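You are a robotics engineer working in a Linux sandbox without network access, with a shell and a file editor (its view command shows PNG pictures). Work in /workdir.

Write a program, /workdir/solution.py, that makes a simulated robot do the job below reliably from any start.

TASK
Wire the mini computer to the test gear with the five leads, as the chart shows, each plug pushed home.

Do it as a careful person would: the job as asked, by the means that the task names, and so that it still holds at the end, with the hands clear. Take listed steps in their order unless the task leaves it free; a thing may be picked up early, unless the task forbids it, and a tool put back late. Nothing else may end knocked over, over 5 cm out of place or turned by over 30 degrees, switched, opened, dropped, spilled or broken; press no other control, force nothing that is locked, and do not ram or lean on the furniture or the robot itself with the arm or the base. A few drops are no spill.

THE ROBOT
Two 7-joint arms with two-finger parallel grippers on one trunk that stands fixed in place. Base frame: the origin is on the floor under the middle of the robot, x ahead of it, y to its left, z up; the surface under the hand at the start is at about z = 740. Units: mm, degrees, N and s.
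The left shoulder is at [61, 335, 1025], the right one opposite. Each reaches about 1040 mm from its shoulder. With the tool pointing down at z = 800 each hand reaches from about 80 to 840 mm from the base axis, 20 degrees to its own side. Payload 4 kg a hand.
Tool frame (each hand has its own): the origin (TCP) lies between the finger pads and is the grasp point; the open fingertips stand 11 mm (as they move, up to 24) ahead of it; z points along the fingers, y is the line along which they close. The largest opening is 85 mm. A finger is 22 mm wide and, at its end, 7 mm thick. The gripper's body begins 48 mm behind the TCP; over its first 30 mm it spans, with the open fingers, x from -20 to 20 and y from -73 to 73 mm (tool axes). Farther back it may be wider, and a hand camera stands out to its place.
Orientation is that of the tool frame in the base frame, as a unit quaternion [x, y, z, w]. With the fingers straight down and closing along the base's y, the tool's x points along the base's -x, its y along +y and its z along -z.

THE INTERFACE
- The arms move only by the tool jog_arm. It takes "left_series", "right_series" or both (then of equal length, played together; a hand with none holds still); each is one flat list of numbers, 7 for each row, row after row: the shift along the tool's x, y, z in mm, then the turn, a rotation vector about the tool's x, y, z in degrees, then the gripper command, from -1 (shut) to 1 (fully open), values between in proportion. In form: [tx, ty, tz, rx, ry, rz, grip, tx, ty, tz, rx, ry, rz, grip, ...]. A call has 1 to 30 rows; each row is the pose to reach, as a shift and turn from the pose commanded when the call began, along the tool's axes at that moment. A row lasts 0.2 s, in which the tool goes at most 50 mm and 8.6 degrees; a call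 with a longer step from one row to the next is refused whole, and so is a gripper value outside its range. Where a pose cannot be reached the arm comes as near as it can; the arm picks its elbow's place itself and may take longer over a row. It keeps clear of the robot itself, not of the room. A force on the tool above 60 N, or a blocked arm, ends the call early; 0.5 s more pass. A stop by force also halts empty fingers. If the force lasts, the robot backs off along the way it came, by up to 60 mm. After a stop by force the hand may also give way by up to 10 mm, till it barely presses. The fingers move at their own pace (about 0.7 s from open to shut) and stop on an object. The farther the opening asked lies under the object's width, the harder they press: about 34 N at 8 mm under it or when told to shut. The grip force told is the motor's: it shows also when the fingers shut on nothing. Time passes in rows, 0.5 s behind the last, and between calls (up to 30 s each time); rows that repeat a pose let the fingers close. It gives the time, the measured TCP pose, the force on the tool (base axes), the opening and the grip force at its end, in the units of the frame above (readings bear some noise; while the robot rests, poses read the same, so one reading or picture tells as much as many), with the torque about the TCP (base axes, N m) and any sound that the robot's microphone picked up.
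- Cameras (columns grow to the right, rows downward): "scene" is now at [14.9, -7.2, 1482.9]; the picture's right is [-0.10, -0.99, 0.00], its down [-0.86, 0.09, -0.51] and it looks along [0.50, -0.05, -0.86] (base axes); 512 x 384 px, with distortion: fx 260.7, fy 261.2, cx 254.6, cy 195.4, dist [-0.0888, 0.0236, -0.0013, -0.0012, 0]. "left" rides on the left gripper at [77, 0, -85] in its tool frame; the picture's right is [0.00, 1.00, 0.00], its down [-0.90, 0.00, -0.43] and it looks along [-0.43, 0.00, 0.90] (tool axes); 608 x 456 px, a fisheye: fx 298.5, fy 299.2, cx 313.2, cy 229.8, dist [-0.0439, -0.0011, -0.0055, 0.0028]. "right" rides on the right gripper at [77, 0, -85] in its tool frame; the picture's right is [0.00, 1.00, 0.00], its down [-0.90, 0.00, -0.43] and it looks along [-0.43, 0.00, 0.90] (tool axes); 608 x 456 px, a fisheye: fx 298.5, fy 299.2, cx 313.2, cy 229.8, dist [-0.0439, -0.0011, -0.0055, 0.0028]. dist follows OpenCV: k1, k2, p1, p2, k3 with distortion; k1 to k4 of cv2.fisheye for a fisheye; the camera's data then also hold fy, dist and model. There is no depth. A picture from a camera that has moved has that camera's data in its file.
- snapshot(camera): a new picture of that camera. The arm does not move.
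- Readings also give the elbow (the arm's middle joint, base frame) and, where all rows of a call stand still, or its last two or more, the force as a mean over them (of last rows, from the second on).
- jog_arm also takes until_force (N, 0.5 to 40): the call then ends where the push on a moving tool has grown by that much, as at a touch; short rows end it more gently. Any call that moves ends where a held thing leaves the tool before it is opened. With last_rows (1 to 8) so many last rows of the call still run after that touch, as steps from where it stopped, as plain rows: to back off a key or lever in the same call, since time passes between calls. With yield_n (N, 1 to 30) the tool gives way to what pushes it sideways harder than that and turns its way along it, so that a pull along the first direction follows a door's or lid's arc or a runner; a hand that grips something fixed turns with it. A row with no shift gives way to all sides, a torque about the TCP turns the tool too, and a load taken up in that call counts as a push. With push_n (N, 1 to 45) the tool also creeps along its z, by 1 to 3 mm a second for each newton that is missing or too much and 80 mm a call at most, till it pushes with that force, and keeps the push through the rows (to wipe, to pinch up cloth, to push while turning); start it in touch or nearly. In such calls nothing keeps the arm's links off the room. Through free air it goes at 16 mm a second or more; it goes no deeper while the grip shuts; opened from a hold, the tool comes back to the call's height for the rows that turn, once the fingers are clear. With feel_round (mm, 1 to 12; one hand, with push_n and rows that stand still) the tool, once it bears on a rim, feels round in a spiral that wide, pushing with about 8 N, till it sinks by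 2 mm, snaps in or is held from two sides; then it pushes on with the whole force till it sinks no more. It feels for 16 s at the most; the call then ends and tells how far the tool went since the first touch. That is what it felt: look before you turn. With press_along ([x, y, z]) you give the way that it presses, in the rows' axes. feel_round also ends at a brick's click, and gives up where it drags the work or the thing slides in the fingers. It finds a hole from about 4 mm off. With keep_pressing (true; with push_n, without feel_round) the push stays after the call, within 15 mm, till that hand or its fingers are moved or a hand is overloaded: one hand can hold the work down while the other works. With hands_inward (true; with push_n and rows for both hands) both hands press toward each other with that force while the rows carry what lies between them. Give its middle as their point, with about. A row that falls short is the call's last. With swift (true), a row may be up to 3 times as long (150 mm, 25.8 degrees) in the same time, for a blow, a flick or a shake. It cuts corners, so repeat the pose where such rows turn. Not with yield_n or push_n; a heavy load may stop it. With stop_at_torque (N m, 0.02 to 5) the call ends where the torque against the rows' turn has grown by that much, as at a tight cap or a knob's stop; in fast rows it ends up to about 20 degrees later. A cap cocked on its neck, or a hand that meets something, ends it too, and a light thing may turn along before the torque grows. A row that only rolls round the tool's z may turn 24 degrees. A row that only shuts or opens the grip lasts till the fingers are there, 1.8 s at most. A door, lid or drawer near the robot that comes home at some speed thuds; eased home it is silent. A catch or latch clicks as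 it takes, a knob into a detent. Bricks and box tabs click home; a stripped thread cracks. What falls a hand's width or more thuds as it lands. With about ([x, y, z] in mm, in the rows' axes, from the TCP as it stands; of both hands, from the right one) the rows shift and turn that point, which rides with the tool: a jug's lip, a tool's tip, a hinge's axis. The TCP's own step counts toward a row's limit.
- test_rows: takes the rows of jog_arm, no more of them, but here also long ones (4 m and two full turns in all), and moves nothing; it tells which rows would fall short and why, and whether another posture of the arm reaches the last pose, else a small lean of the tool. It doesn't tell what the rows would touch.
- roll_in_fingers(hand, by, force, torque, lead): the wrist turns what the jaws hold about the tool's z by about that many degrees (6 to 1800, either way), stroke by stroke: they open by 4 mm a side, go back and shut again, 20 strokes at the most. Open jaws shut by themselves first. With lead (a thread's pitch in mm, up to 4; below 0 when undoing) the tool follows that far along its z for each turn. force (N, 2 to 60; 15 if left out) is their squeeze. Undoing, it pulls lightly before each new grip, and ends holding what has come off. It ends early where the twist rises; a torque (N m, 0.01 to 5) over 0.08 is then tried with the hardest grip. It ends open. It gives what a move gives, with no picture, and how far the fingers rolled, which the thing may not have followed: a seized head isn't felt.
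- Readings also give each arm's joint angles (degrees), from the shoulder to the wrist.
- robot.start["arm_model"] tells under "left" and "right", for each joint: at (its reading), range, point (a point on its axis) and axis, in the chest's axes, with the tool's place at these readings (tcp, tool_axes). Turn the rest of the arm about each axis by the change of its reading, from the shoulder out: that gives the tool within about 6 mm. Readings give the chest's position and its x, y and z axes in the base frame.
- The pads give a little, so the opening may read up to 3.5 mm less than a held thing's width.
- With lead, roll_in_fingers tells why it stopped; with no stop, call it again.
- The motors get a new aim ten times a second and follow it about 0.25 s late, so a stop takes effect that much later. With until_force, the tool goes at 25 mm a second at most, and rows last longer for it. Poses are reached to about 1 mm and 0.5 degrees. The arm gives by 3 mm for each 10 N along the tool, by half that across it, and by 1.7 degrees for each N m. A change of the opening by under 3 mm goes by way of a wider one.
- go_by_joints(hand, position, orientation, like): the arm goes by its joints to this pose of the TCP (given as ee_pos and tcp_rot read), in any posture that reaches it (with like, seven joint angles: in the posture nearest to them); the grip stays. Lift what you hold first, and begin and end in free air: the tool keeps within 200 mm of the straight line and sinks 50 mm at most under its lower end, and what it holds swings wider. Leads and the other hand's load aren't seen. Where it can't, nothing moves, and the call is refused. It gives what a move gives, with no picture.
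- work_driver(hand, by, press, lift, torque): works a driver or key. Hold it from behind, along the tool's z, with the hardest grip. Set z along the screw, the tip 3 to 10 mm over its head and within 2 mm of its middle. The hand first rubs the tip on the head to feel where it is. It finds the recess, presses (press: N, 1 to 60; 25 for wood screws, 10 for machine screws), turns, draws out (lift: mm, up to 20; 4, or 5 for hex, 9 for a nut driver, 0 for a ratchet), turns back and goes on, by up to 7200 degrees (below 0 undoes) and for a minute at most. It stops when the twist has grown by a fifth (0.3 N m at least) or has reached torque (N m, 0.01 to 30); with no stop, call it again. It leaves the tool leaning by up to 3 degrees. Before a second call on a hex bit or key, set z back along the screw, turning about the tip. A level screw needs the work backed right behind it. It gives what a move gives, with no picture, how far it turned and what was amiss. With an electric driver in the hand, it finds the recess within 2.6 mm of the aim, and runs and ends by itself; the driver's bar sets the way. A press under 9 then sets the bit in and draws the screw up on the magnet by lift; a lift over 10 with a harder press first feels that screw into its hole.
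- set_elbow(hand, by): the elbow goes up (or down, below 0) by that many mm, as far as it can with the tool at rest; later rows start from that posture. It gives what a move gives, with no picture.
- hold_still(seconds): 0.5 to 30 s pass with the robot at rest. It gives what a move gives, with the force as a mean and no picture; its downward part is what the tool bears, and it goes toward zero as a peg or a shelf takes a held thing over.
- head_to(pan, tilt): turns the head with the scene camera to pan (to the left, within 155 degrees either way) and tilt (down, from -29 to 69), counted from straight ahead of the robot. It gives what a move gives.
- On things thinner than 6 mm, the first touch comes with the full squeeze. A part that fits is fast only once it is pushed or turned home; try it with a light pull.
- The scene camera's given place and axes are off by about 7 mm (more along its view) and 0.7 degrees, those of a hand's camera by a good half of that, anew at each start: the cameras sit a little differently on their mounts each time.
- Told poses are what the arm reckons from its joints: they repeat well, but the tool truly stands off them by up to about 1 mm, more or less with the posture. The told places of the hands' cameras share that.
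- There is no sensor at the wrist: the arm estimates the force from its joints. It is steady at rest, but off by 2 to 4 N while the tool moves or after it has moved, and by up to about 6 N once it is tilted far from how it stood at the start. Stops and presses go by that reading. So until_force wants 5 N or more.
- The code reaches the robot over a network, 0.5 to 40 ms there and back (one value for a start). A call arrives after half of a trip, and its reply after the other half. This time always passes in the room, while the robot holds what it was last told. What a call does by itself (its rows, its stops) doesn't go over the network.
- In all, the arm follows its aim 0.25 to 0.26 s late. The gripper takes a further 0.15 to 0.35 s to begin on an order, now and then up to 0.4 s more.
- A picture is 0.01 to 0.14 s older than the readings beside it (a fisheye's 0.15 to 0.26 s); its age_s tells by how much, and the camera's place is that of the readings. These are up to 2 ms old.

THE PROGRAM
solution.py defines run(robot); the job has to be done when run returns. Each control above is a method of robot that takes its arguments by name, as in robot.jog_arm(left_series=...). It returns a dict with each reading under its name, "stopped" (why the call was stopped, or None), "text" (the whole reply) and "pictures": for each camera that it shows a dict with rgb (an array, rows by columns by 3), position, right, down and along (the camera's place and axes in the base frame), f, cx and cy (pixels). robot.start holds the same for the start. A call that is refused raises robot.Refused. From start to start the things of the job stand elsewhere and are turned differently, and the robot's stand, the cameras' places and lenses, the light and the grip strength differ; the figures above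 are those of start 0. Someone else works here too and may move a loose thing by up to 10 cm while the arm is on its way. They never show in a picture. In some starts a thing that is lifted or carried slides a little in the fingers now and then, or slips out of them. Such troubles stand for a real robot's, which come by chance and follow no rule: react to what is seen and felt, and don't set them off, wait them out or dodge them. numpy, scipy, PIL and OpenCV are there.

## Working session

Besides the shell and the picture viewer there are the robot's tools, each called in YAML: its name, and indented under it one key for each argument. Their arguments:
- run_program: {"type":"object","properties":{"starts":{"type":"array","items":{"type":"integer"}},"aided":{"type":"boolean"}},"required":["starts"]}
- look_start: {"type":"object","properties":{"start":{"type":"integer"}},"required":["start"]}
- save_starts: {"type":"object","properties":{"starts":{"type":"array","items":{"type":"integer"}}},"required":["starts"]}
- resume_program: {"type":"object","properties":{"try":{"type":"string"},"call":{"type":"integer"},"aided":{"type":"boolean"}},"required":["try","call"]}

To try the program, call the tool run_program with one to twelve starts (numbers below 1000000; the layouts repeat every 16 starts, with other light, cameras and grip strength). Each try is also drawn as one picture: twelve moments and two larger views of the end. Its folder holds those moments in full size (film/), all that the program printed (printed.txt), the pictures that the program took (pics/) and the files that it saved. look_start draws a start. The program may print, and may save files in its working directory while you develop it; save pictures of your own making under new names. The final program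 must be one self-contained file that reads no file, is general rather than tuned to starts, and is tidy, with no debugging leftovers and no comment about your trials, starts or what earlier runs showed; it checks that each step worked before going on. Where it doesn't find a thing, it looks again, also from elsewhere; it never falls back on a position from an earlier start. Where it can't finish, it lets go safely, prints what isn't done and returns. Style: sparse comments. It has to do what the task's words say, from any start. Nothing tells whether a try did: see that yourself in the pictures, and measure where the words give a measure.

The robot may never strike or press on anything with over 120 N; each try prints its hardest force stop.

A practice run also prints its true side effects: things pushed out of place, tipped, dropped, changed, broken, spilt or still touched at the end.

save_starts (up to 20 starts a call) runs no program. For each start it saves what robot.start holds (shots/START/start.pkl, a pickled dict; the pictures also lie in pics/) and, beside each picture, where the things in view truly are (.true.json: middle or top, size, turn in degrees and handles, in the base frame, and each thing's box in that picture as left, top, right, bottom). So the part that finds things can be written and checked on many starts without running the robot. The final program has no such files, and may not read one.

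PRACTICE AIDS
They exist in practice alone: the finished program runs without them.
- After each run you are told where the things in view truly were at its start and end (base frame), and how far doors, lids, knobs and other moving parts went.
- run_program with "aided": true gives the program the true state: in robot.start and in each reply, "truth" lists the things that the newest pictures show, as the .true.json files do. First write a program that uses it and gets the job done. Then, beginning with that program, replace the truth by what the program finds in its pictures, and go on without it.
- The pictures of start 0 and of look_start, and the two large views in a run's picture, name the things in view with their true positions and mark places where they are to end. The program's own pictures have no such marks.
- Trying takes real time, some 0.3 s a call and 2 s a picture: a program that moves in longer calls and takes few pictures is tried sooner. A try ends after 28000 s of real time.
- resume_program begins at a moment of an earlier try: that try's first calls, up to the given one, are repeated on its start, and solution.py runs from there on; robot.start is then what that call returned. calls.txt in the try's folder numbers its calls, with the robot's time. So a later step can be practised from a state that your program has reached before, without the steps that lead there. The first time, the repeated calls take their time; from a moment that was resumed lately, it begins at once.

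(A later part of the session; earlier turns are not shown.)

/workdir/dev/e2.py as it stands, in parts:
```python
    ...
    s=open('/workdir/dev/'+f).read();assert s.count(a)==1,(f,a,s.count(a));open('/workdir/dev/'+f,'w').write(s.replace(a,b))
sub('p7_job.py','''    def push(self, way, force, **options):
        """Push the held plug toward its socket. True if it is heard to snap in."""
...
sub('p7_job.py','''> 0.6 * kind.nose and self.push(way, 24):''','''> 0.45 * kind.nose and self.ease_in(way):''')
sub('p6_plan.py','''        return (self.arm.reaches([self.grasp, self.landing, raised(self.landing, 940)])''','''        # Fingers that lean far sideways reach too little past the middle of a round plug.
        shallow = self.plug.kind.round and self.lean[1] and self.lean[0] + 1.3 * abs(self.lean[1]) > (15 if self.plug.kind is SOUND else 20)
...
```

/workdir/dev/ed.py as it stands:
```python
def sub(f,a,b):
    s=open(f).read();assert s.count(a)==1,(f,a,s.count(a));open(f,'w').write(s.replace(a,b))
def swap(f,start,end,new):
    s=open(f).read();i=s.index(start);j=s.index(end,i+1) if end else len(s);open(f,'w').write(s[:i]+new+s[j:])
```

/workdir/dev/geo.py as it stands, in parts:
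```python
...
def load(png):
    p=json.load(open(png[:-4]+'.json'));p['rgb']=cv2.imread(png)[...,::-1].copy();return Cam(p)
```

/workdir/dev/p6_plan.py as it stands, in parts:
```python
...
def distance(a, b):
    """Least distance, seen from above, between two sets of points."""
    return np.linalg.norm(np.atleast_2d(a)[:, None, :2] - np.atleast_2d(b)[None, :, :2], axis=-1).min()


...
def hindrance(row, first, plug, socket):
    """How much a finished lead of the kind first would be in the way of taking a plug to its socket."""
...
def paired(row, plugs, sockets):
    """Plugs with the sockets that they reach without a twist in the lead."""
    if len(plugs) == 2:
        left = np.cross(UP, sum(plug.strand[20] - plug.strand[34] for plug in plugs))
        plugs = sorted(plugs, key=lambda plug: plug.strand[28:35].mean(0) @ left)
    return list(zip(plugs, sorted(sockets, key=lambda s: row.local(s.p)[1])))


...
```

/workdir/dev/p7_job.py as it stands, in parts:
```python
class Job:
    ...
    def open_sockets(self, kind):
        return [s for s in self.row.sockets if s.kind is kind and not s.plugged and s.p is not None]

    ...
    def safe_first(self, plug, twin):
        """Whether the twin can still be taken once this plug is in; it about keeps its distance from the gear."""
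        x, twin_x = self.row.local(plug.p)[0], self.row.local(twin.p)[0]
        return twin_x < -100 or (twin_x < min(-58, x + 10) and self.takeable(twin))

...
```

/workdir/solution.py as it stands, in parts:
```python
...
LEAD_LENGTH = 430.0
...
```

View /workdir/runs/020_start196/film.png

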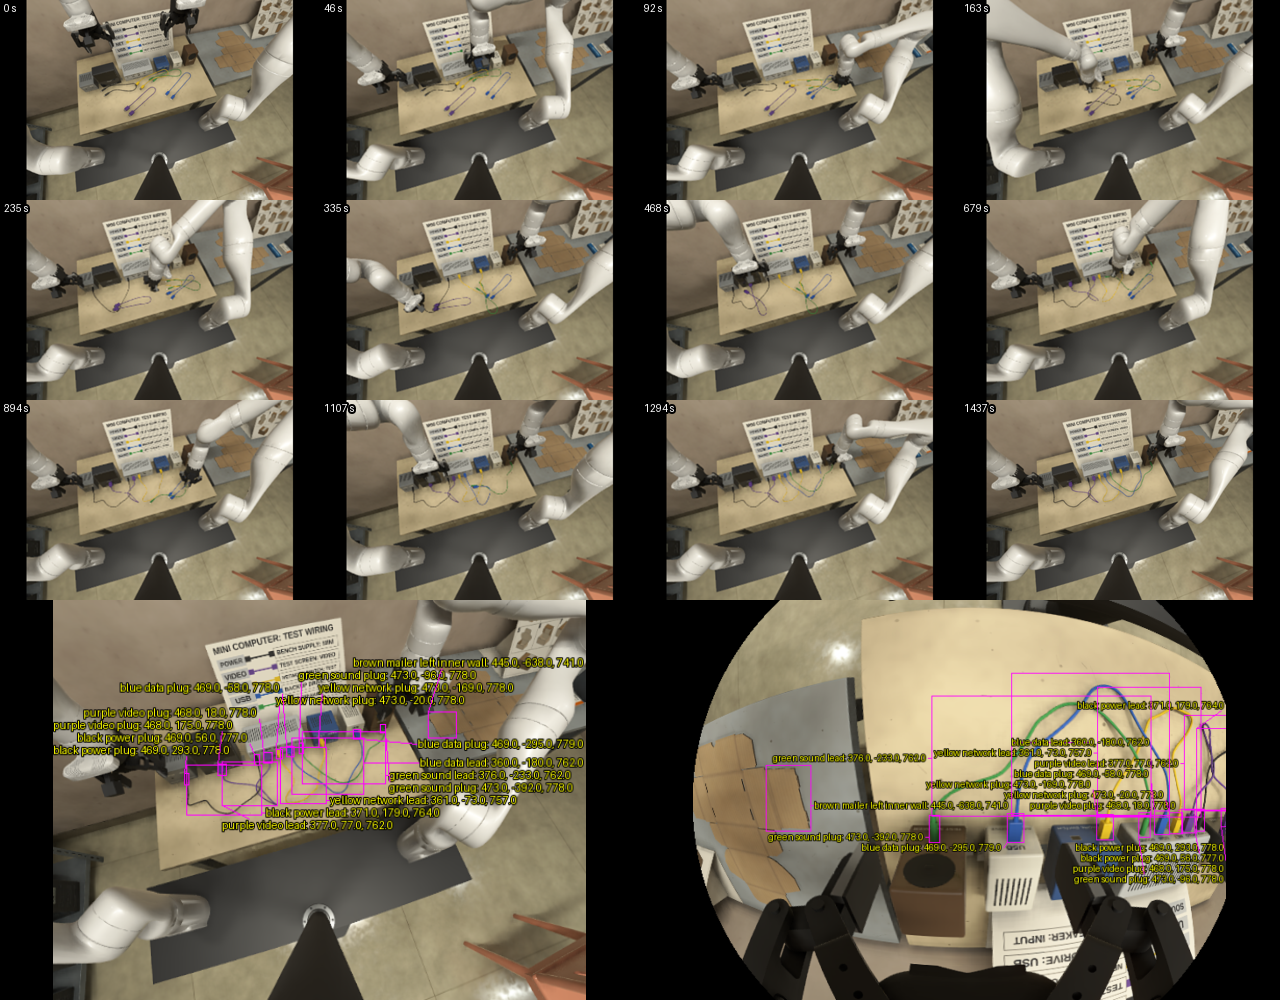

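```bash
cd /workdir && python3 - <<'E'
import cv2,glob,numpy as np
fs=sorted(glob.glob('runs/020_start196/pics/*'))
print(len(fs),fs[:6])
ims=[]
for s in (0,6,11,14):
    im=cv2.imread(f'shots/{s}/pics/000_scene.png'); 
    ims.append(cv2.resize(im[0:150,130:400],None,fx=2.4,fy=2.4,interpolation=cv2.INTER_CUBIC))
cv2.imwrite('view/a.png',np.vstack([np.hstack(ims[:2]),np.hstack(ims[2:])]))
E
```

```text
464 ['runs/020_start196/pics/000_left.json', 'runs/020_start196/pics/000_left.png', 'runs/020_start196/pics/000_right.json', 'runs/020_start196/pics/000_right.png', 'runs/020_start196/pics/000_scene.json', 'runs/020_start196/pics/000_scene.png']
```

View /workdir/view/a.png

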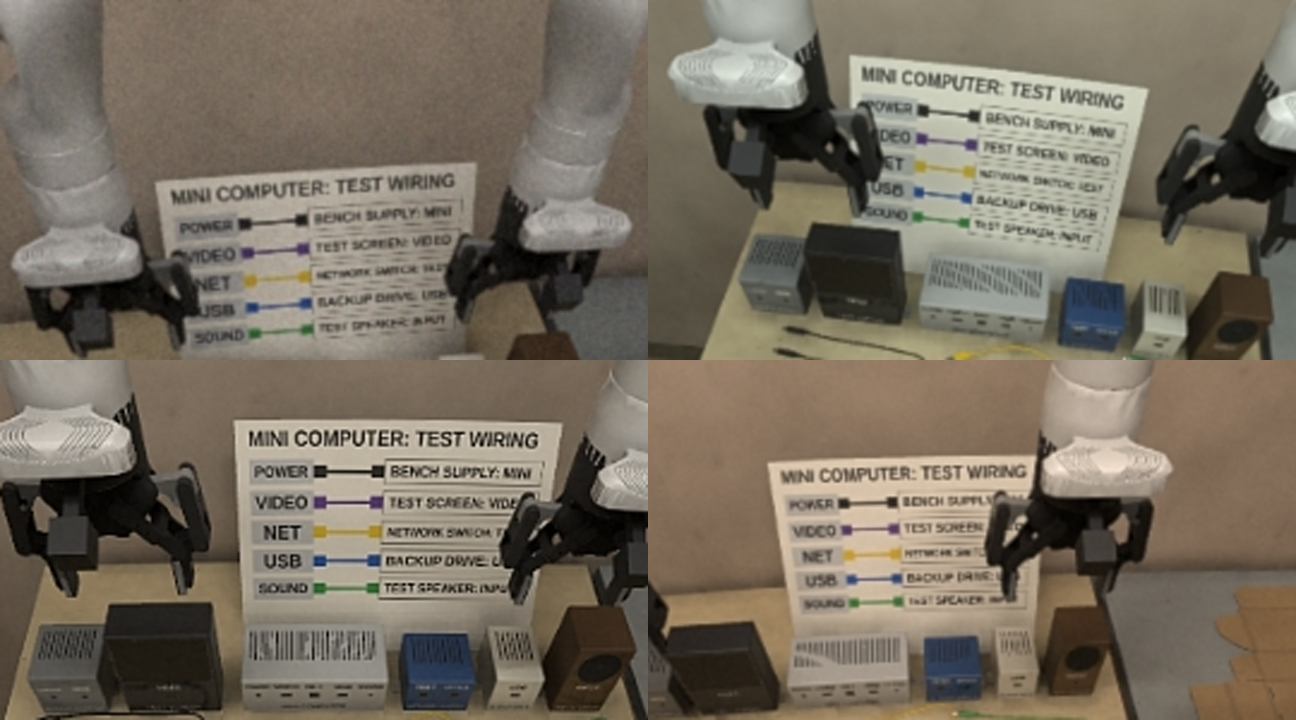

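```bash
cd /workdir && mkdir -p dev/bak20 && cp dev/p[0-9]_*.py dev/bak20/ && ./final.sh && cp solution.py dev/final_b.py && grep -nE '#|open\(|print|import' solution.py | cut -c1-170; python3 -m pyflakes solution.py 2>&1 | head; awk 'length>140{print FILENAME": "FNR": "length}' solution.py
```

```text
1540 lines; longest 149
2:from itertools import combinations, permutations, product
4:import cv2
5:import numpy as np
6:from scipy import ndimage
7:from scipy.optimize import least_squares
8:from scipy.spatial.transform import Rotation
13:# Nominal place and axes of a hand camera in the tool frame.
217:        # The picture's pose is steadier than the tool's reading, so the latter is tied to it.
231:# Straight stretches of the open gripper's outline on one side, as a hand camera sees it (tool frame).
314:# hue: log(red / green) and log(blue / green) of the sheath, with the table's colour taken as neutral.
525:# The gear stands in a row. Row frame: origin under the middle of the computer's face, x into it, y to the left.
526:# Boxes as (y from, y to, height): supply, screen, computer, switch, drive, speaker.
786:            # A cable sags from its socket to the table, so two views have to agree on where it is.
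826:        # A stretch of its own lead that hangs along over the plug shows only ahead of the nose.
870:                # The shadows under other leads look black too.
1202:                # Carrying both ends over the same loop winds the lead round it, and the network lead is too stiff to twist.
1536:        print('Stopped, as a move was refused:', refusal)
1539:    print('Not done, no plug in: ' + ', '.join(missing) if missing else 'All ten plugs are home.')
python3.13: No module named pyflakes
solution.py: 824: 142
solution.py: 1010: 149
solution.py: 1045: 148
solution.py: 1217: 145
solution.py: 1424: 143
```

```bash
cd /workdir && for n in 824 1010 1045 1217 1424; do sed -n ${n}p solution.py; done
```

```text
                if (crowded & lanes & (np.abs(x - entry) < 12.5)).sum() < 10 and (crowded & swept).sum() < 170 and (thick & swept).sum() < 10:
                worth = (min(map(openness, after)) + spare - 0.3 * abs(k - 42) - 0.03 * back - 0.05 * abs(angle) - 25 * (distance(track, fixed) < 12)
        if free and all(170 * (not near_plug) < distance(p, a) < LEAD_LENGTH - 60 and distance(end, a) < max(200, distance(p, a)) for a in anchors):
            harm[first, later] = sum(hindrance(self.row, first, *pair) for pair in paired(self.row, view.loose[later], self.open_sockets(later)))
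            if len(after) == 1 and len(plugs) == 2 and not self.safe_first(after[0], max(plugs, key=lambda plug: distance(plug.strand, spot))):
```

```bash
cd /workdir/dev && python3 - <<'E'
from ed import sub
sub('p6_plan.py',"""                if (crowded & lanes & (np.abs(x - entry) < 12.5)).sum() < 10 and (crowded & swept).sum() < 170 and (thick & swept).sum() < 10:
""","""                landing = lanes & (np.abs(x - entry) < 12.5)
                if (crowded & landing).sum() < 10 and (crowded & swept).sum() < 170 and (thick & swept).sum() < 10:
""")
sub('p6_plan.py',"""0.05 * abs(angle) - 25 * (distance(track, fixed) < 12)
""","""0.05 * abs(angle)
                         - 25 * (distance(track, fixed) < 12)
""")
sub('p6_plan.py',"""        if free and all(170 * (not near_plug) < distance(p, a) < LEAD_LENGTH - 60 and distance(end, a) < max(200, distance(p, a)) for a in anchors):
""","""        if free and all(170 * (not near_plug) < distance(p, a) < LEAD_LENGTH - 60 and distance(end, a) < max(200, distance(p, a))
                        for a in anchors):
""")
sub('p7_job.py',"""            harm[first, later] = sum(hindrance(self.row, first, *pair) for pair in paired(self.row, view.loose[later], self.open_sockets(later)))
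""","""            pairs = paired(self.row, view.loose[later], self.open_sockets(later))
            harm[first, later] = sum(hindrance(self.row, first, *pair) for pair in pairs)
""")
sub('p7_job.py',"""            if len(after) == 1 and len(plugs) == 2 and not self.safe_first(after[0], max(plugs, key=lambda plug: distance(plug.strand, spot))):
""","""            twin = max(plugs, key=lambda plug: distance(plug.strand, spot), default=None)
            if len(after) == 1 and len(plugs) == 2 and not self.safe_first(after[0], twin):
""")
E
cd /workdir && ./final.sh && cp solution.py dev/final_b.py
```

```text
1545 lines; longest 140
```

run_program:
  starts: [304,305,306,307,308,309,310,311,312,314,316,318]

```text
start 304: the program ran to its end; ended at 778 s after 528 calls; force stops 0; side effects: none; picture: runs/021_start304/film.png
truly, at the start (base frame, mm): black power lead middle [391.0, 178.0, 742.0]; black power plug middle [381.0, 303.0, 745.0], turned 1.0 degrees; black power plug middle [425.0, 304.0, 745.0], turned 1.0 degrees; purple video lead middle [223.0, 74.0, 742.0]; purple video plug middle [261.0, 197.0, 745.0], turned -27.0 degrees; purple video plug middle [300.0, 177.0, 745.0], turned -27.0 degrees; yellow network lead middle [376.0, -27.0, 742.0]; yellow network plug middle [425.0, 96.0, 746.0], turned -38.0 degrees; yellow network plug middle [459.0, 69.0, 746.0], turned -38.0 degrees; blue data lead middle [265.0, -195.0, 742.0]; blue data plug middle [251.0, -68.0, 744.0], turned -4.0 degrees; blue data plug middle [295.0, -70.0, 744.0], turned -4.0 degrees; green sound lead middle [394.0, -329.0, 742.0]; green sound plug middle [425.0, -202.0, 745.0], turned -23.0 degrees; green sound plug middle [466.0, -220.0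, 745.0], turned -23.0 degrees; wiring chart middle [690.0, -105.0, 873.0], turned -90.0 degrees
truly, at the end (base frame, mm): black power lead middle [466.0, 130.0, 787.0]; black power plug middle [469.0, 293.0, 778.0], turned -89.0 degrees; black power plug middle [469.0, 56.0, 778.0], turned -88.0 degrees; purple video lead middle [344.0, 102.0, 760.0]; purple video plug middle [464.0, 176.0, 779.0], turned -91.0 degrees; purple video plug middle [465.0, 21.0, 778.0], turned -96.0 degrees; yellow network lead middle [351.0, -105.0, 759.0]; yellow network plug middle [473.0, -20.0, 778.0], turned -90.0 degrees; yellow network plug middle [473.0, -169.0, 778.0], turned -90.0 degrees; blue data lead middle [359.0, -177.0, 760.0]; blue data plug middle [469.0, -58.0, 778.0], turned -90.0 degrees; blue data plug middle [469.0, -295.0, 778.0], turned -90.0 degrees; green sound lead middle [372.0, -244.0, 759.0]; green sound plug middle [473.0, -96.0, 778.0], turned -90.0 degrees; green sound plug middle [473.0, -392.0, 778.0], turned -90.0 degrees; brown mailer left inner wall middle [445.0, -638.0, 741.0], turned to 0.0 degrees (shut 90.0, open 0.0)
truly, parts that move: brown mailer left inner wall turns from 90 (shut) to 0 (open) degrees: 0 at the start, 0 to 0 on the way, 0 at the end
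All ten plugs are home.

start 305: the program ran to its end; ended at 1392 s after 885 calls; force stops 0; side effects: none; picture: runs/021_start305/film.png
truly, at the start (base frame, mm): black power lead middle [371.0, 395.0, 744.0]; black power plug middle [348.0, 524.0, 745.0], turned -17.0 degrees; black power plug middle [390.0, 511.0, 745.0], turned -17.0 degrees; purple video lead middle [302.0, 177.0, 742.0]; purple video plug middle [318.0, 305.0, 745.0], turned -17.0 degrees; purple video plug middle [360.0, 292.0, 745.0], turned -17.0 degrees; yellow network lead middle [433.0, 104.0, 742.0]; yellow network plug middle [473.0, 228.0, 746.0], turned -28.0 degrees; yellow network plug middle [512.0, 207.0, 746.0], turned -28.0 degrees; blue data lead middle [283.0, -54.0, 742.0]; blue data plug middle [305.0, 72.0, 744.0], turned -20.0 degrees; blue data plug middle [347.0, 57.0, 744.0], turned -20.0 degrees; green sound lead middle [445.0, -250.0, 742.0]; green sound plug middle [447.0, -119.0, 745.0], turned -11.0 degrees; green sound plug middle [490.0, -127.0, 745.0], turned -11.0 degrees; wiring chart middle [740.0, 45.0, 873.0], turned -90.0 degrees
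truly, at the end (base frame, mm): black power lead middle [425.0, 314.0, 764.0]; black power plug middle [519.0, 443.0, 778.0], turned -90.0 degrees; black power plug middle [519.0, 206.0, 778.0], turned -90.0 degrees; purple video lead middle [398.0, 248.0, 757.0]; purple video plug middle [518.0, 325.0, 778.0], turned -90.0 degrees; purple video plug middle [518.0, 168.0, 778.0], turned -90.0 degrees; yellow network lead middle [400.0, 52.0, 760.0]; yellow network plug middle [523.0, 130.0, 778.0], turned -90.0 degrees; yellow network plug middle [523.0, -19.0, 778.0], turned -90.0 degrees; blue data lead middle [420.0, -5.0, 758.0]; blue data plug middle [519.0, 92.0, 778.0], turned -90.0 degrees; blue data plug middle [519.0, -145.0, 779.0], turned -90.0 degrees; green sound lead middle [449.0, -95.0, 758.0]; green sound plug middle [522.0, -242.0, 778.0], turned -90.0 degrees; green sound plug middle [522.0, 54.0, 778.0], turned -90.0 degrees; brown mailer left inner wall middle [495.0, -488.0, 741.0], turned to 0.0 degrees (shut 90.0, open 0.0)
truly, parts that move: brown mailer left inner wall turns from 90 (shut) to 0 (open) degrees: 0 at the start, 0 to 0 on the way, 0 at the end
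All ten plugs are home.

start 306: the program ran to its end; ended at 2078 s after 1307 calls; force stops 0; side effects: none; picture: runs/021_start306/film.png
truly, at the start (base frame, mm): black power lead middle [414.0, 176.0, 742.0]; black power plug middle [349.0, 287.0, 745.0], turned 21.0 degrees; black power plug middle [390.0, 302.0, 745.0], turned 20.0 degrees; purple video lead middle [237.0, 100.0, 742.0]; purple video plug middle [250.0, 228.0, 745.0], turned -16.0 degrees; purple video plug middle [293.0, 216.0, 745.0], turned -16.0 degrees; yellow network lead middle [443.0, -75.0, 742.0]; yellow network plug middle [400.0, 55.0, 746.0], turned 9.0 degrees; yellow network plug middle [446.0, 48.0, 746.0], turned 14.0 degrees; blue data lead middle [352.0, -193.0, 743.0]; blue data plug middle [261.0, -103.0, 744.0], turned 37.0 degrees; blue data plug middle [296.0, -77.0, 744.0], turned 31.0 degrees; green sound lead middle [428.0, -266.0, 744.0]; green sound plug middle [410.0, -139.0, 745.0], turned -2.0 degrees; green sound plug middle [438.0, -135.0, 746.0], turned 6.0 degrees; wiring chart middle [686.0, -59.0, 873.0], turned -90.0 degrees
truly, at the end (base frame, mm): black power lead middle [440.0, 172.0, 764.0]; black power plug middle [469.0, 343.0, 777.0], turned 90.0 degrees; black power plug middle [469.0, 106.0, 777.0], turned -90.0 degrees; purple video lead middle [361.0, 108.0, 761.0]; purple video plug middle [468.0, 225.0, 778.0], turned -90.0 degrees; purple video plug middle [468.0, 68.0, 777.0], turned -89.0 degrees; yellow network lead middle [373.0, -26.0, 762.0]; yellow network plug middle [473.0, -119.0, 778.0], turned -90.0 degrees; yellow network plug middle [473.0, 30.0, 778.0], turned -90.0 degrees; blue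 data lead middle [426.0, -139.0, 765.0]; blue data plug middle [469.0, -8.0, 778.0], turned -90.0 degrees; blue data plug middle [469.0, -245.0, 778.0], turned -90.0 degrees; green sound lead middle [394.0, -203.0, 758.0]; green sound plug middle [472.0, -46.0, 778.0], turned -90.0 degrees; green sound plug middle [473.0, -342.0, 778.0], turned -90.0 degrees; brown mailer left inner wall middle [445.0, -588.0, 741.0], turned to 0.0 degrees (shut 90.0, open 0.0)
truly, parts that move: brown mailer left inner wall turns from 90 (shut) to 0 (open) degrees: 0 at the start, 0 to 0 on the way, 0 at the end; brown mailer left front ear turns from 90 (shut) to 0 (open) degrees: -0 at the start, -0 to -0 on the way, -0 at the end
All ten plugs are home.

start 307: the program ran to its end; ended at 745 s after 472 calls; force stops 0; side effects: none; picture: runs/021_start307/film.png
truly, at the start (base frame, mm): black power lead middle [451.0, 282.0, 742.0]; black power plug middle [403.0, 394.0, 745.0], turned 27.0 degrees; black power plug middle [442.0, 414.0, 745.0], turned 27.0 degrees; purple video lead middle [309.0, 133.0, 742.0]; purple video plug middle [250.0, 247.0, 745.0], turned 18.0 degrees; purple video plug middle [291.0, 261.0, 745.0], turned 18.0 degrees; yellow network lead middle [448.0, -82.0, 742.0]; yellow network plug middle [396.0, 30.0, 746.0], turned 29.0 degrees; yellow network plug middle [434.0, 51.0, 746.0], turned 29.0 degrees; blue data lead middle [270.0, -202.0, 742.0]; blue data plug middle [272.0, -74.0, 744.0], turned -11.0 degrees; blue data plug middle [315.0, -82.0, 744.0], turned -11.0 degrees; green sound lead middle [324.0, -271.0, 742.0]; green sound plug middle [370.0, -149.0, 745.0], turned -30.0 degrees; green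 sound plug middle [408.0, -171.0, 745.0], turned -30.0 degrees; wiring chart middle [692.0, -73.0, 873.0], turned -89.0 degrees
truly, at the end (base frame, mm): black power lead middle [378.0, 220.0, 762.0]; black power plug middle [469.0, 343.0, 778.0], turned -89.0 degrees; black power plug middle [469.0, 106.0, 778.0], turned -91.0 degrees; purple video lead middle [397.0, 169.0, 766.0]; purple video plug middle [468.0, 225.0, 778.0], turned -90.0 degrees; purple video plug middle [468.0, 69.0, 778.0], turned -91.0 degrees; yellow network lead middle [364.0, -19.0, 761.0]; yellow network plug middle [473.0, 30.0, 778.0], turned -90.0 degrees; yellow network plug middle [473.0, -119.0, 778.0], turned -90.0 degrees; blue data lead middle [359.0, -126.0, 759.0]; blue data plug middle [469.0, -8.0, 778.0], turned -90.0 degrees; blue data plug middle [469.0, -245.0, 778.0], turned -90.0 degrees; green sound lead middle [372.0, -195.0, 760.0]; green sound plug middle [473.0, -46.0, 778.0], turned -90.0 degrees; green sound plug middle [473.0, -342.0, 778.0], turned -90.0 degrees; brown mailer left inner wall middle [445.0, -588.0, 741.0], turned to 0.0 degrees (shut 90.0, open 0.0)
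truly, parts that move: brown mailer left inner wall turns from 90 (shut) to 0 (open) degrees: 0 at the start, 0 to 0 on the way, 0 at the end
All ten plugs are home.

start 308: the program ran to its end; ended at 847 s after 520 calls; force stops 0; side effects: none; picture: runs/021_start308/film.png
truly, at the start (base frame, mm): black power lead middle [443.0, 109.0, 744.0]; black power plug middle [423.0, 220.0, 745.0], turned 24.0 degrees; black power plug middle [463.0, 238.0, 745.0], turned 24.0 degrees; purple video lead middle [330.0, -13.0, 742.0]; purple video plug middle [249.0, 86.0, 745.0], turned 29.0 degrees; purple video plug middle [288.0, 108.0, 745.0], turned 29.0 degrees; yellow network lead middle [459.0, -123.0, 751.0]; yellow network plug middle [403.0, -20.0, 746.0], turned 36.0 degrees; yellow network plug middle [439.0, 7.0, 746.0], turned 38.0 degrees; blue data lead middle [366.0, -284.0, 742.0]; blue data plug middle [278.0, -191.0, 744.0], turned 34.0 degrees; blue data plug middle [314.0, -167.0, 744.0], turned 34.0 degrees; green sound lead middle [452.0, -221.0, 746.0]; green sound plug middle [431.0, -110.0, 745.0], turned 27.0 degrees; green sound plug middle [449.0, -88.0, 747.0], turned 25.0 degrees; wiring chart middle [690.0, -105.0, 873.0], turned -90.0 degrees
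truly, at the end (base frame, mm): black power lead middle [376.0, 178.0, 769.0]; black power plug middle [469.0, 293.0, 778.0], turned -90.0 degrees; black power plug middle [469.0, 56.0, 778.0], turned -90.0 degrees; purple video lead middle [385.0, 68.0, 768.0]; purple video plug middle [468.0, 175.0, 778.0], turned -90.0 degrees; purple video plug middle [468.0, 19.0, 779.0], turned -91.0 degrees; yellow network lead middle [353.0, -81.0, 762.0]; yellow network plug middle [473.0, -20.0, 778.0], turned -90.0 degrees; yellow network plug middle [473.0, -169.0, 778.0], turned -90.0 degrees; blue data lead middle [359.0, -177.0, 762.0]; blue data plug middle [469.0, -58.0, 778.0], turned -90.0 degrees; blue data plug middle [469.0, -295.0, 778.0], turned -90.0 degrees; green sound lead middle [372.0, -237.0, 763.0]; green sound plug middle [473.0, -96.0, 778.0], turned -90.0 degrees; green sound plug middle [473.0, -392.0, 778.0], turned -90.0 degrees; brown mailer left inner wall middle [445.0, -638.0, 741.0], turned to 0.0 degrees (shut 90.0, open 0.0)
truly, parts that move: brown mailer left inner wall turns from 90 (shut) to 0 (open) degrees: 0 at the start, 0 to 0 on the way, 0 at the end
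All ten plugs are home.

start 309: the program ran to its end; ended at 779 s after 515 calls; force stops 0; side effects: none; picture: runs/021_start309/film.png
truly, at the start (base frame, mm): black power lead middle [423.0, 168.0, 742.0]; black power plug middle [353.0, 276.0, 745.0], turned 23.0 degrees; black power plug middle [393.0, 293.0, 745.0], turned 23.0 degrees; purple video lead middle [273.0, 144.0, 742.0]; purple video plug middle [238.0, 268.0, 745.0], turned 6.0 degrees; purple video plug middle [282.0, 272.0, 745.0], turned 6.0 degrees; yellow network lead middle [326.0, -110.0, 743.0]; yellow network plug middle [340.0, 18.0, 746.0], turned -17.0 degrees; yellow network plug middle [382.0, 9.0, 746.0], turned -18.0 degrees; blue data lead middle [295.0, -174.0, 743.0]; blue data plug middle [240.0, -56.0, 744.0], turned 15.0 degrees; blue data plug middle [273.0, -52.0, 745.0], turned 22.0 degrees; green sound lead middle [389.0, -265.0, 744.0]; green sound plug middle [425.0, -140.0, 745.0], turned 165.0 degrees; green sound plug middle [463.0, -165.0, 745.0], turned 139.0 degrees; wiring chart middle [690.0, -73.0, 873.0], turned -90.0 degrees
truly, at the end (base frame, mm): black power lead middle [360.0, 223.0, 766.0]; black power plug middle [469.0, 343.0, 778.0], turned -90.0 degrees; black power plug middle [469.0, 106.0, 778.0], turned -90.0 degrees; purple video lead middle [356.0, 120.0, 756.0]; purple video plug middle [468.0, 225.0, 778.0], turned -90.0 degrees; purple video plug middle [468.0, 68.0, 778.0], turned -90.0 degrees; yellow network lead middle [368.0, -89.0, 757.0]; yellow network plug middle [473.0, 30.0, 778.0], turned -90.0 degrees; yellow network plug middle [473.0, -119.0, 778.0], turned -90.0 degrees; blue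 data lead middle [364.0, -124.0, 760.0]; blue data plug middle [469.0, -8.0, 778.0], turned -90.0 degrees; blue data plug middle [469.0, -245.0, 779.0], turned -90.0 degrees; green sound lead middle [413.0, -196.0, 764.0]; green sound plug middle [472.0, -46.0, 778.0], turned 91.0 degrees; green sound plug middle [473.0, -342.0, 778.0], turned 90.0 degrees; brown mailer left inner wall middle [445.0, -588.0, 741.0], turned to 0.0 degrees (shut 90.0, open 0.0)
truly, parts that move: brown mailer left inner wall turns from 90 (shut) to 0 (open) degrees: 0 at the start, 0 to 0 on the way, 0 at the end
All ten plugs are home.

start 310: the program ran to its end; ended at 941 s after 605 calls; force stops 0; side effects: none; picture: runs/021_start310/film.png
truly, at the start (base frame, mm): black power lead middle [466.0, 203.0, 742.0]; black power plug middle [456.0, 331.0, 745.0], turned -5.0 degrees; black power plug middle [500.0, 327.0, 745.0], turned -5.0 degrees; purple video lead middle [353.0, 198.0, 742.0]; purple video plug middle [325.0, 323.0, 745.0], turned 2.0 degrees; purple video plug middle [369.0, 325.0, 745.0], turned 2.0 degrees; yellow network lead middle [464.0, -58.0, 759.0]; yellow network plug middle [445.0, 35.0, 746.0], turned 29.0 degrees; yellow network plug middle [483.0, 56.0, 746.0], turned 29.0 degrees; blue data lead middle [379.0, -197.0, 743.0]; blue data plug middle [375.0, -69.0, 744.0], turned -8.0 degrees; blue data plug middle [419.0, -76.0, 745.0], turned -7.0 degrees; green sound lead middle [496.0, -349.0, 742.0]; green sound plug middle [478.0, -220.0, 745.0], turned -2.0 degrees; green sound plug middle [522.0, -221.0, 745.0], turned -2.0 degrees; wiring chart middle [739.0, 52.0, 873.0], turned -91.0 degrees
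truly, at the end (base frame, mm): black power lead middle [408.0, 233.0, 757.0]; black power plug middle [519.0, 343.0, 778.0], turned -90.0 degrees; black power plug middle [519.0, 106.0, 778.0], turned -90.0 degrees; purple video lead middle [398.0, 146.0, 760.0]; purple video plug middle [518.0, 225.0, 778.0], turned -90.0 degrees; purple video plug middle [518.0, 68.0, 778.0], turned -90.0 degrees; yellow network lead middle [451.0, -70.0, 773.0]; yellow network plug middle [523.0, 30.0, 778.0], turned -90.0 degrees; yellow network plug middle [523.0, -119.0, 778.0], turned -90.0 degrees; blue data lead middle [452.0, -125.0, 765.0]; blue data plug middle [519.0, -8.0, 778.0], turned -90.0 degrees; blue data plug middle [519.0, -245.0, 778.0], turned -90.0 degrees; green sound lead middle [433.0, -197.0, 764.0]; green sound plug middle [522.0, -46.0, 778.0], turned -90.0 degrees; green sound plug middle [522.0, -342.0, 778.0], turned -90.0 degrees; brown mailer left inner wall middle [495.0, -588.0, 741.0], turned to 0.0 degrees (shut 90.0, open 0.0)
truly, parts that move: brown mailer left inner wall turns from 90 (shut) to 0 (open) degrees: 0 at the start, 0 to 0 on the way, 0 at the end
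All ten plugs are home.

start 311: the program ran to its end; ended at 746 s after 506 calls; force stops 0; side effects: none; picture: runs/021_start311/film.png
truly, at the start (base frame, mm): black power lead middle [378.0, 271.0, 742.0]; black power plug middle [417.0, 395.0, 745.0], turned -33.0 degrees; black power plug middle [454.0, 371.0, 745.0], turned -33.0 degrees; purple video lead middle [275.0, 123.0, 742.0]; purple video plug middle [266.0, 251.0, 745.0], turned -6.0 degrees; purple video plug middle [310.0, 246.0, 745.0], turned -6.0 degrees; yellow network lead middle [424.0, -59.0, 742.0]; yellow network plug middle [363.0, 56.0, 746.0], turned 18.0 degrees; yellow network plug middle [405.0, 70.0, 746.0], turned 18.0 degrees; blue data lead middle [273.0, -247.0, 742.0]; blue data plug middle [246.0, -122.0, 744.0], turned 3.0 degrees; blue data plug middle [290.0, -120.0, 744.0], turned 3.0 degrees; green sound lead middle [437.0, -293.0, 742.0]; green sound plug middle [376.0, -180.0, 745.0], turned 23.0 degrees; green sound plug middle [416.0, -163.0, 745.0], turned 23.0 degrees; wiring chart middle [690.0, -55.0, 873.0], turned -90.0 degrees
truly, at the end (base frame, mm): black power lead middle [359.0, 220.0, 760.0]; black power plug middle [469.0, 343.0, 778.0], turned -90.0 degrees; black power plug middle [469.0, 106.0, 778.0], turned -90.0 degrees; purple video lead middle [348.0, 146.0, 758.0]; purple video plug middle [468.0, 225.0, 778.0], turned -90.0 degrees; purple video plug middle [468.0, 68.0, 778.0], turned -90.0 degrees; yellow network lead middle [360.0, -67.0, 756.0]; yellow network plug middle [473.0, 30.0, 778.0], turned -90.0 degrees; yellow network plug middle [473.0, -119.0, 778.0], turned -90.0 degrees; blue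 data lead middle [377.0, -127.0, 763.0]; blue data plug middle [469.0, -245.0, 778.0], turned -90.0 degrees; blue data plug middle [469.0, -8.0, 778.0], turned -90.0 degrees; green sound lead middle [374.0, -191.0, 760.0]; green sound plug middle [472.0, -46.0, 778.0], turned -90.0 degrees; green sound plug middle [472.0, -342.0, 778.0], turned -90.0 degrees; brown mailer left inner wall middle [445.0, -588.0, 741.0], turned to 0.0 degrees (shut 90.0, open 0.0)
truly, parts that move: brown mailer left inner wall turns from 90 (shut) to 0 (open) degrees: 0 at the start, 0 to 0 on the way, 0 at the end
All ten plugs are home.

start 312: the program ran to its end; ended at 1171 s after 721 calls; force stops 0; side effects: none; picture: runs/021_start312/film.png
truly, at the start (base frame, mm): black power lead middle [475.0, 241.0, 742.0]; black power plug middle [457.0, 368.0, 745.0], turned -2.0 degrees; black power plug middle [501.0, 367.0, 745.0], turned -2.0 degrees; purple video lead middle [325.0, -32.0, 742.0]; purple video plug middle [355.0, 92.0, 745.0], turned -22.0 degrees; purple video plug middle [396.0, 75.0, 745.0], turned -22.0 degrees; yellow network lead middle [424.0, -130.0, 743.0]; yellow network plug middle [454.0, -52.0, 747.0], turned 14.0 degrees; yellow network plug middle [496.0, -41.0, 746.0], turned 14.0 degrees; blue data lead middle [304.0, -240.0, 742.0]; blue data plug middle [328.0, -114.0, 744.0], turned -21.0 degrees; blue data plug middle [370.0, -130.0, 744.0], turned -21.0 degrees; green sound lead middle [477.0, -335.0, 742.0]; green sound plug middle [397.0, -236.0, 745.0], turned 36.0 degrees; green sound plug middle [433.0, -210.0, 745.0], turned 36.0 degrees; wiring chart middle [735.0, -122.0, 873.0], turned -90.0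 degrees
truly, at the end (base frame, mm): black power lead middle [415.0, 187.0, 762.0]; black power plug middle [519.0, 293.0, 778.0], turned -90.0 degrees; black power plug middle [519.0, 56.0, 778.0], turned -90.0 degrees; purple video lead middle [398.0, 97.0, 760.0]; purple video plug middle [518.0, 175.0, 778.0], turned -90.0 degrees; purple video plug middle [518.0, 18.0, 778.0], turned -90.0 degrees; yellow network lead middle [419.0, -60.0, 760.0]; yellow network plug middle [523.0, -20.0, 778.0], turned -90.0 degrees; yellow network plug middle [523.0, -169.0, 778.0], turned -90.0 degrees; blue data lead middle [460.0, -137.0, 771.0]; blue data plug middle [519.0, -58.0, 778.0], turned -90.0 degrees; blue data plug middle [519.0, -295.0, 778.0], turned -90.0 degrees; green sound lead middle [450.0, -244.0, 764.0]; green sound plug middle [522.0, -96.0, 778.0], turned -90.0 degrees; green sound plug middle [523.0, -392.0, 778.0], turned -90.0 degrees; brown mailer left inner wall middle [495.0, -638.0, 741.0], turned to 0.0 degrees (shut 90.0, open 0.0)
truly, parts that move: brown mailer left inner wall turns from 90 (shut) to 0 (open) degrees: 0 at the start, 0 to 0 on the way, 0 at the end
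All ten plugs are home.

start 314: the program ran to its end; ended at 984 s after 598 calls; force stops 0; side effects: none; picture: runs/021_start314/film.png
truly, at the start (base frame, mm): black power lead middle [375.0, 255.0, 742.0]; black power plug middle [432.0, 370.0, 745.0], turned -36.0 degrees; black power plug middle [467.0, 344.0, 745.0], turned -36.0 degrees; purple video lead middle [331.0, 31.0, 742.0]; purple video plug middle [255.0, 133.0, 745.0], turned 27.0 degrees; purple video plug middle [294.0, 153.0, 745.0], turned 27.0 degrees; yellow network lead middle [441.0, -27.0, 750.0]; yellow network plug middle [430.0, 86.0, 746.0], turned 11.0 degrees; yellow network plug middle [473.0, 95.0, 746.0], turned 11.0 degrees; blue data lead middle [263.0, -252.0, 742.0]; blue data plug middle [296.0, -128.0, 744.0], turned -25.0 degrees; blue data plug middle [336.0, -146.0, 744.0], turned -25.0 degrees; green sound lead middle [449.0, -229.0, 742.0]; green sound plug middle [424.0, -101.0, 745.0], turned 1.0 degrees; green sound plug middle [468.0, -100.0, 745.0], turned 2.0 degrees; wiring chart middle [690.0, -55.0, 873.0], turned -90.0 degrees
truly, at the end (base frame, mm): black power lead middle [381.0, 190.0, 760.0]; black power plug middle [469.0, 343.0, 778.0], turned -90.0 degrees; black power plug middle [469.0, 106.0, 778.0], turned -90.0 degrees; purple video lead middle [348.0, 145.0, 760.0]; purple video plug middle [468.0, 225.0, 778.0], turned -90.0 degrees; purple video plug middle [468.0, 68.0, 778.0], turned -90.0 degrees; yellow network lead middle [363.0, -9.0, 760.0]; yellow network plug middle [473.0, 30.0, 778.0], turned -90.0 degrees; yellow network plug middle [473.0, -119.0, 778.0], turned -90.0 degrees; blue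 data lead middle [358.0, -125.0, 763.0]; blue data plug middle [469.0, -8.0, 778.0], turned -90.0 degrees; blue data plug middle [469.0, -245.0, 778.0], turned -90.0 degrees; green sound lead middle [387.0, -194.0, 769.0]; green sound plug middle [472.0, -46.0, 778.0], turned -90.0 degrees; green sound plug middle [472.0, -342.0, 778.0], turned -90.0 degrees; brown mailer left inner wall middle [445.0, -588.0, 741.0], turned to 0.0 degrees (shut 90.0, open 0.0)
truly, parts that move: brown mailer left inner wall turns from 90 (shut) to 0 (open) degrees: 0 at the start, 0 to 0 on the way, 0 at the end; brown mailer left front ear turns from 90 (shut) to 0 (open) degrees: -0 at the start, -0 to -0 on the way, -0 at the end
All ten plugs are home.

start 316: the program ran to its end; ended at 853 s after 562 calls; force stops 0; side effects: none; picture: runs/021_start316/film.png
truly, at the start (base frame, mm): black power lead middle [438.0, 248.0, 742.0]; black power plug middle [381.0, 355.0, 745.0], turned 30.0 degrees; black power plug middle [419.0, 377.0, 745.0], turned 30.0 degrees; purple video lead middle [336.0, 149.0, 742.0]; purple video plug middle [322.0, 276.0, 745.0], turned -3.0 degrees; purple video plug middle [366.0, 273.0, 745.0], turned -3.0 degrees; yellow network lead middle [404.0, -61.0, 742.0]; yellow network plug middle [409.0, 69.0, 746.0], turned -12.0 degrees; yellow network plug middle [452.0, 60.0, 746.0], turned -12.0 degrees; blue data lead middle [294.0, -177.0, 742.0]; blue data plug middle [258.0, -54.0, 744.0], turned 7.0 degrees; blue data plug middle [301.0, -49.0, 744.0], turned 7.0 degrees; green sound lead middle [348.0, -336.0, 742.0]; green sound plug middle [335.0, -206.0, 745.0], turned -4.0 degrees; green sound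 plug middle [379.0, -209.0, 745.0], turned -4.0 degrees; wiring chart middle [690.0, -55.0, 873.0], turned -90.0 degrees
truly, at the end (base frame, mm): black power lead middle [358.0, 231.0, 759.0]; black power plug middle [469.0, 343.0, 778.0], turned -90.0 degrees; black power plug middle [469.0, 106.0, 778.0], turned -90.0 degrees; purple video lead middle [348.0, 147.0, 758.0]; purple video plug middle [468.0, 225.0, 778.0], turned -90.0 degrees; purple video plug middle [468.0, 68.0, 778.0], turned -90.0 degrees; yellow network lead middle [358.0, -47.0, 754.0]; yellow network plug middle [473.0, 30.0, 778.0], turned -90.0 degrees; yellow network plug middle [473.0, -119.0, 778.0], turned -90.0 degrees; blue data lead middle [405.0, -134.0, 769.0]; blue data plug middle [469.0, -8.0, 778.0], turned -90.0 degrees; blue data plug middle [469.0, -245.0, 778.0], turned -90.0 degrees; green sound lead middle [381.0, -201.0, 763.0]; green sound plug middle [472.0, -46.0, 778.0], turned -90.0 degrees; green sound plug middle [472.0, -342.0, 778.0], turned -90.0 degrees; brown mailer left inner wall middle [445.0, -588.0, 741.0], turned to 0.0 degrees (shut 90.0, open 0.0)
truly, parts that move: brown mailer left inner wall turns from 90 (shut) to 0 (open) degrees: 0 at the start, 0 to 0 on the way, 0 at the end
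All ten plugs are home.

start 318: the program ran to its end; ended at 652 s after 444 calls; force stops 0; side effects: none; picture: runs/021_start318/film.png
truly, at the start (base frame, mm): black power lead middle [452.0, 283.0, 742.0]; black power plug middle [439.0, 411.0, 745.0], turned -25.0 degrees; black power plug middle [479.0, 392.0, 745.0], turned -25.0 degrees; purple video lead middle [385.0, 177.0, 742.0]; purple video plug middle [359.0, 302.0, 745.0], turned 2.0 degrees; purple video plug middle [403.0, 304.0, 745.0], turned 2.0 degrees; yellow network lead middle [535.0, 55.0, 742.0]; yellow network plug middle [482.0, 174.0, 746.0], turned 14.0 degrees; yellow network plug middle [524.0, 185.0, 746.0], turned 14.0 degrees; blue data lead middle [370.0, -144.0, 742.0]; blue data plug middle [368.0, -16.0, 744.0], turned -9.0 degrees; blue data plug middle [411.0, -22.0, 744.0], turned -9.0 degrees; green sound lead middle [516.0, -182.0, 742.0]; green sound plug middle [509.0, -52.0, 745.0], turned -7.0 degrees; green sound plug middle [553.0, -57.0, 745.0], turned -7.0 degrees; wiring chart middle [787.0, 18.0, 873.0], turned -92.0 degrees
truly, at the end (base frame, mm): black power lead middle [460.0, 311.0, 760.0]; black power plug middle [569.0, 443.0, 778.0], turned -90.0 degrees; black power plug middle [569.0, 206.0, 778.0], turned -90.0 degrees; purple video lead middle [450.0, 233.0, 758.0]; purple video plug middle [568.0, 325.0, 778.0], turned -90.0 degrees; purple video plug middle [568.0, 168.0, 778.0], turned -90.0 degrees; yellow network lead middle [531.0, 21.0, 758.0]; yellow network plug middle [573.0, 130.0, 778.0], turned -90.0 degrees; yellow network plug middle [573.0, -19.0, 778.0], turned -90.0 degrees; blue data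 lead middle [459.0, -27.0, 760.0]; blue data plug middle [569.0, 92.0, 778.0], turned -90.0 degrees; blue data plug middle [569.0, -145.0, 778.0], turned -90.0 degrees; green sound lead middle [471.0, -94.0, 759.0]; green sound plug middle [572.0, 54.0, 778.0], turned -89.0 degrees; green sound plug middle [573.0, -242.0, 778.0], turned -90.0 degrees; brown mailer left inner wall middle [545.0, -488.0, 741.0], turned to 0.0 degrees (shut 90.0, open 0.0)
truly, parts that move: brown mailer left front ear turns from 90 (shut) to 0 (open) degrees: -0 at the start, -0 to -0 on the way, -0 at the end; brown mailer left inner wall turns from 90 (shut) to 0 (open) degrees: 0 at the start, 0 to 0 on the way, 0 at the end
All ten plugs are home.
```

View /workdir/runs/021_start304/film.png

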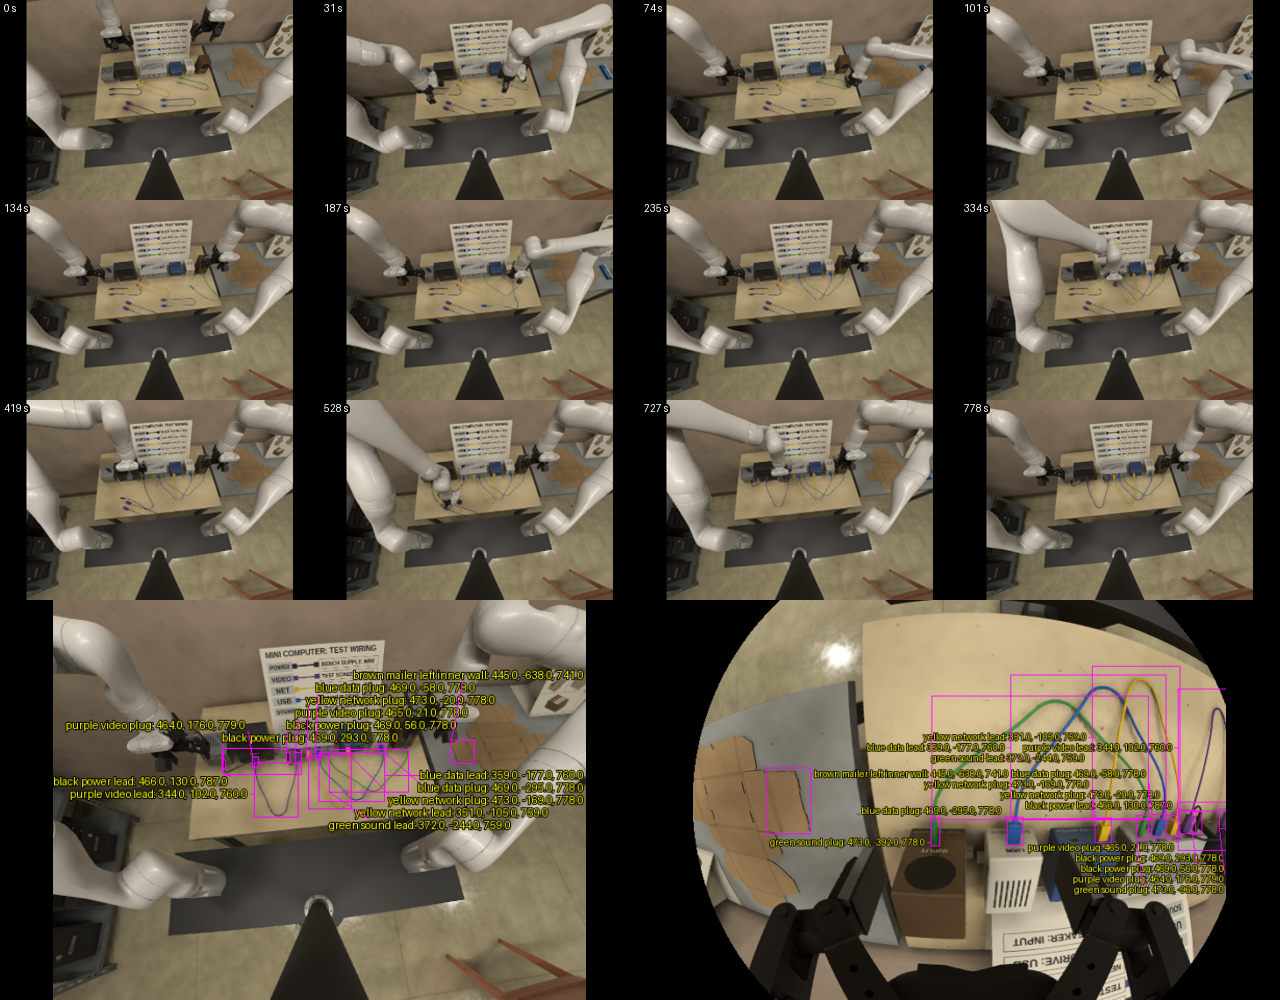

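```bash
cd /workdir; ls runs/021_start304 runs/021_start304/film; ls runs/021_start304/pics | tail -5; tail -n 5 runs/021_start304/calls.txt | cut -c1-400; cat dev/pv.py dev/tv.py dev/rec.py dev/dbg.py
```

```text
runs/021_start304:
calls.txt
film
film.png
pics
printed.txt
solution.py

runs/021_start304/film:
00_0s.png
01_31s.png
02_74s.png
03_101s.png
04_134s.png
05_187s.png
06_235s.png
07_334s.png
08_419s.png
09_528s.png
10_727s.png
11_778s.png
571_right.png
574_left.json
574_left.png
576_left.json
576_left.png
524 774.1 s jog_arm
525 776.2 s jog_arm
526 776.2 s snapshot
527 778.2 s jog_arm
528 778.2 s snapshot
from lib import *
ims=[]
for arg in sys.argv[1:]:
  name,calls=arg.split(':');r=Run(name)
  for call in map(int,calls.split(',')):
    i=r.snaps(call,1)[0];im=cv2.imread(r.files[i]);cv2.putText(im,'%s %d'%(name,i),(2,14),0,.5,(0,0,255),1);ims.append(im)
mont(ims,min(3,len(ims)),'/workdir/view/b.png')
from lib import *
ims=[]
for arg in sys.argv[1:]:
  name,calls=arg.split(':');r=Run(name)
  for call in map(int,calls.split(',')): ims.append(topview(r,call))
mont(ims,2,'/workdir/view/a.png')

class Recorder:
    def __init__(s, robot):
        s._r, s.start, s.Refused, s.log = robot, robot.start, robot.Refused, []
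        s._add('start', {}, robot.start)
    def _add(s, name, kw, r):
        q = {k: v for k, v in r.items() if k != 'pictures'}
        q['pictures'] = {c: {a: b for a, b in p.items() if a != 'rgb'} for c, p in r.get('pictures', {}).items()}
        s.log.append((name, kw, q))
    def __getattr__(s, name):
        f = getattr(s._r, name)
        def call(**kw):
            r = f(**kw); s._add(name, kw, r); return r
        return call
    def save(s):
        import pickle
        pickle.dump(s.log, open('log.pkl', 'wb'))

def run(robot):
    rec = Recorder(robot); REC.append(rec)
    try:
        main(rec)
    finally:
        rec.save()

np.set_printoptions(precision=1,suppress=True,linewidth=200)
REC=[]
def log(*a):
    with open('out.txt','a') as f: f.write('[%d] '%(len(REC[0].log)-1)+' '.join(str(round(float(x),2)) if isinstance(x,(float,np.floating)) else str(x).replace('array','').replace('np.float64','') for x in a)+'\n')
def notes(A):
    return [l.split(';')[0].replace('the %s tool went since the '%A.side,'').split('hand): ')[-1] for l in A.reply['text'].split('\n') if not l.startswith(('left_','right_','chest','head','time_s')) and 'joints allow' not in l]
def truth(A,kind,at=None,exp=None):
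    T=REC[0].log[-1][2].get('truth')
    if not T:return ''
    if isinstance(T,dict):T=T.get('things',T)
    col=dict(power='black',video='purple',net='yellow',usb='blue',sound='green')[kind.name]
    t=[t for t in T if col in t['name'] and 'plug' in t['name']]
    if not t:return ''
    at=A.p if at is None else at
    t=min(t,key=lambda t:np.linalg.norm(np.array(t['centre'])-at));F=frame(t['yaw']+90)
    c=np.array(t['centre'])+F[:,0]*{'power':-1.1,'video':-2,'net':-2.8,'usb':-1.3,'sound':-3.6}[kind.name]
    return 'TRUE d%s %d tilt%d'%((c-at)@F,wrap(t['yaw']+90),t['tilt'])
```

```bash
cd /workdir && ls runs/021_start304/pics | grep left.png | tail -28 | tr '\n' ' '; python3 - <<'E'
import cv2,glob,numpy as np,json
fs=sorted(glob.glob('runs/021_start304/pics/*_left.png'))
for f in fs[-26:]:
    j=json.load(open(f[:-4]+'.json'));print(f[-12:],np.round(j['position']))
E
```

```text
315_left.png 317_left.png 323_left.png 325_left.png 332_left.png 335_left.png 343_left.png 345_left.png 352_left.png 358_left.png 360_left.png 366_left.png 378_left.png 380_left.png 386_left.png 388_left.png 396_left.png 398_left.png 420_left.png 422_left.png 429_left.png 431_left.png 437_left.png 439_left.png 449_left.png 452_left.png 574_left.png 576_left.png 323_left.png [247. 144. 889.]
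325_left.png [319. 128. 888.]
332_left.png [319. 126. 834.]
335_left.png [342. 294. 866.]
343_left.png [ 300.   91. 1043.]
345_left.png [ 298.  310. 1043.]
352_left.png [248. 164. 907.]
358_left.png [ 299.   91. 1044.]
360_left.png [ 298.  310. 1043.]
366_left.png [379.  90. 906.]
378_left.png [ 298.   90. 1043.]
380_left.png [ 299.  310. 1043.]
386_left.png [327.  56. 890.]
388_left.png [260.  92. 888.]
396_left.png [259.  91. 835.]
398_left.png [342.  19. 868.]
420_left.png [ 298.   89. 1043.]
422_left.png [ 298.  311. 1043.]
429_left.png [319.  80. 880.]
431_left.png [245.  94. 880.]
437_left.png [247.  94. 828.]
439_left.png [335. 174. 860.]
449_left.png [ 299.   90. 1043.]
452_left.png [ 298.  310. 1043.]
574_left.png [ 298.   89. 1042.]
576_left.png [ 300.  312. 1043.]
```

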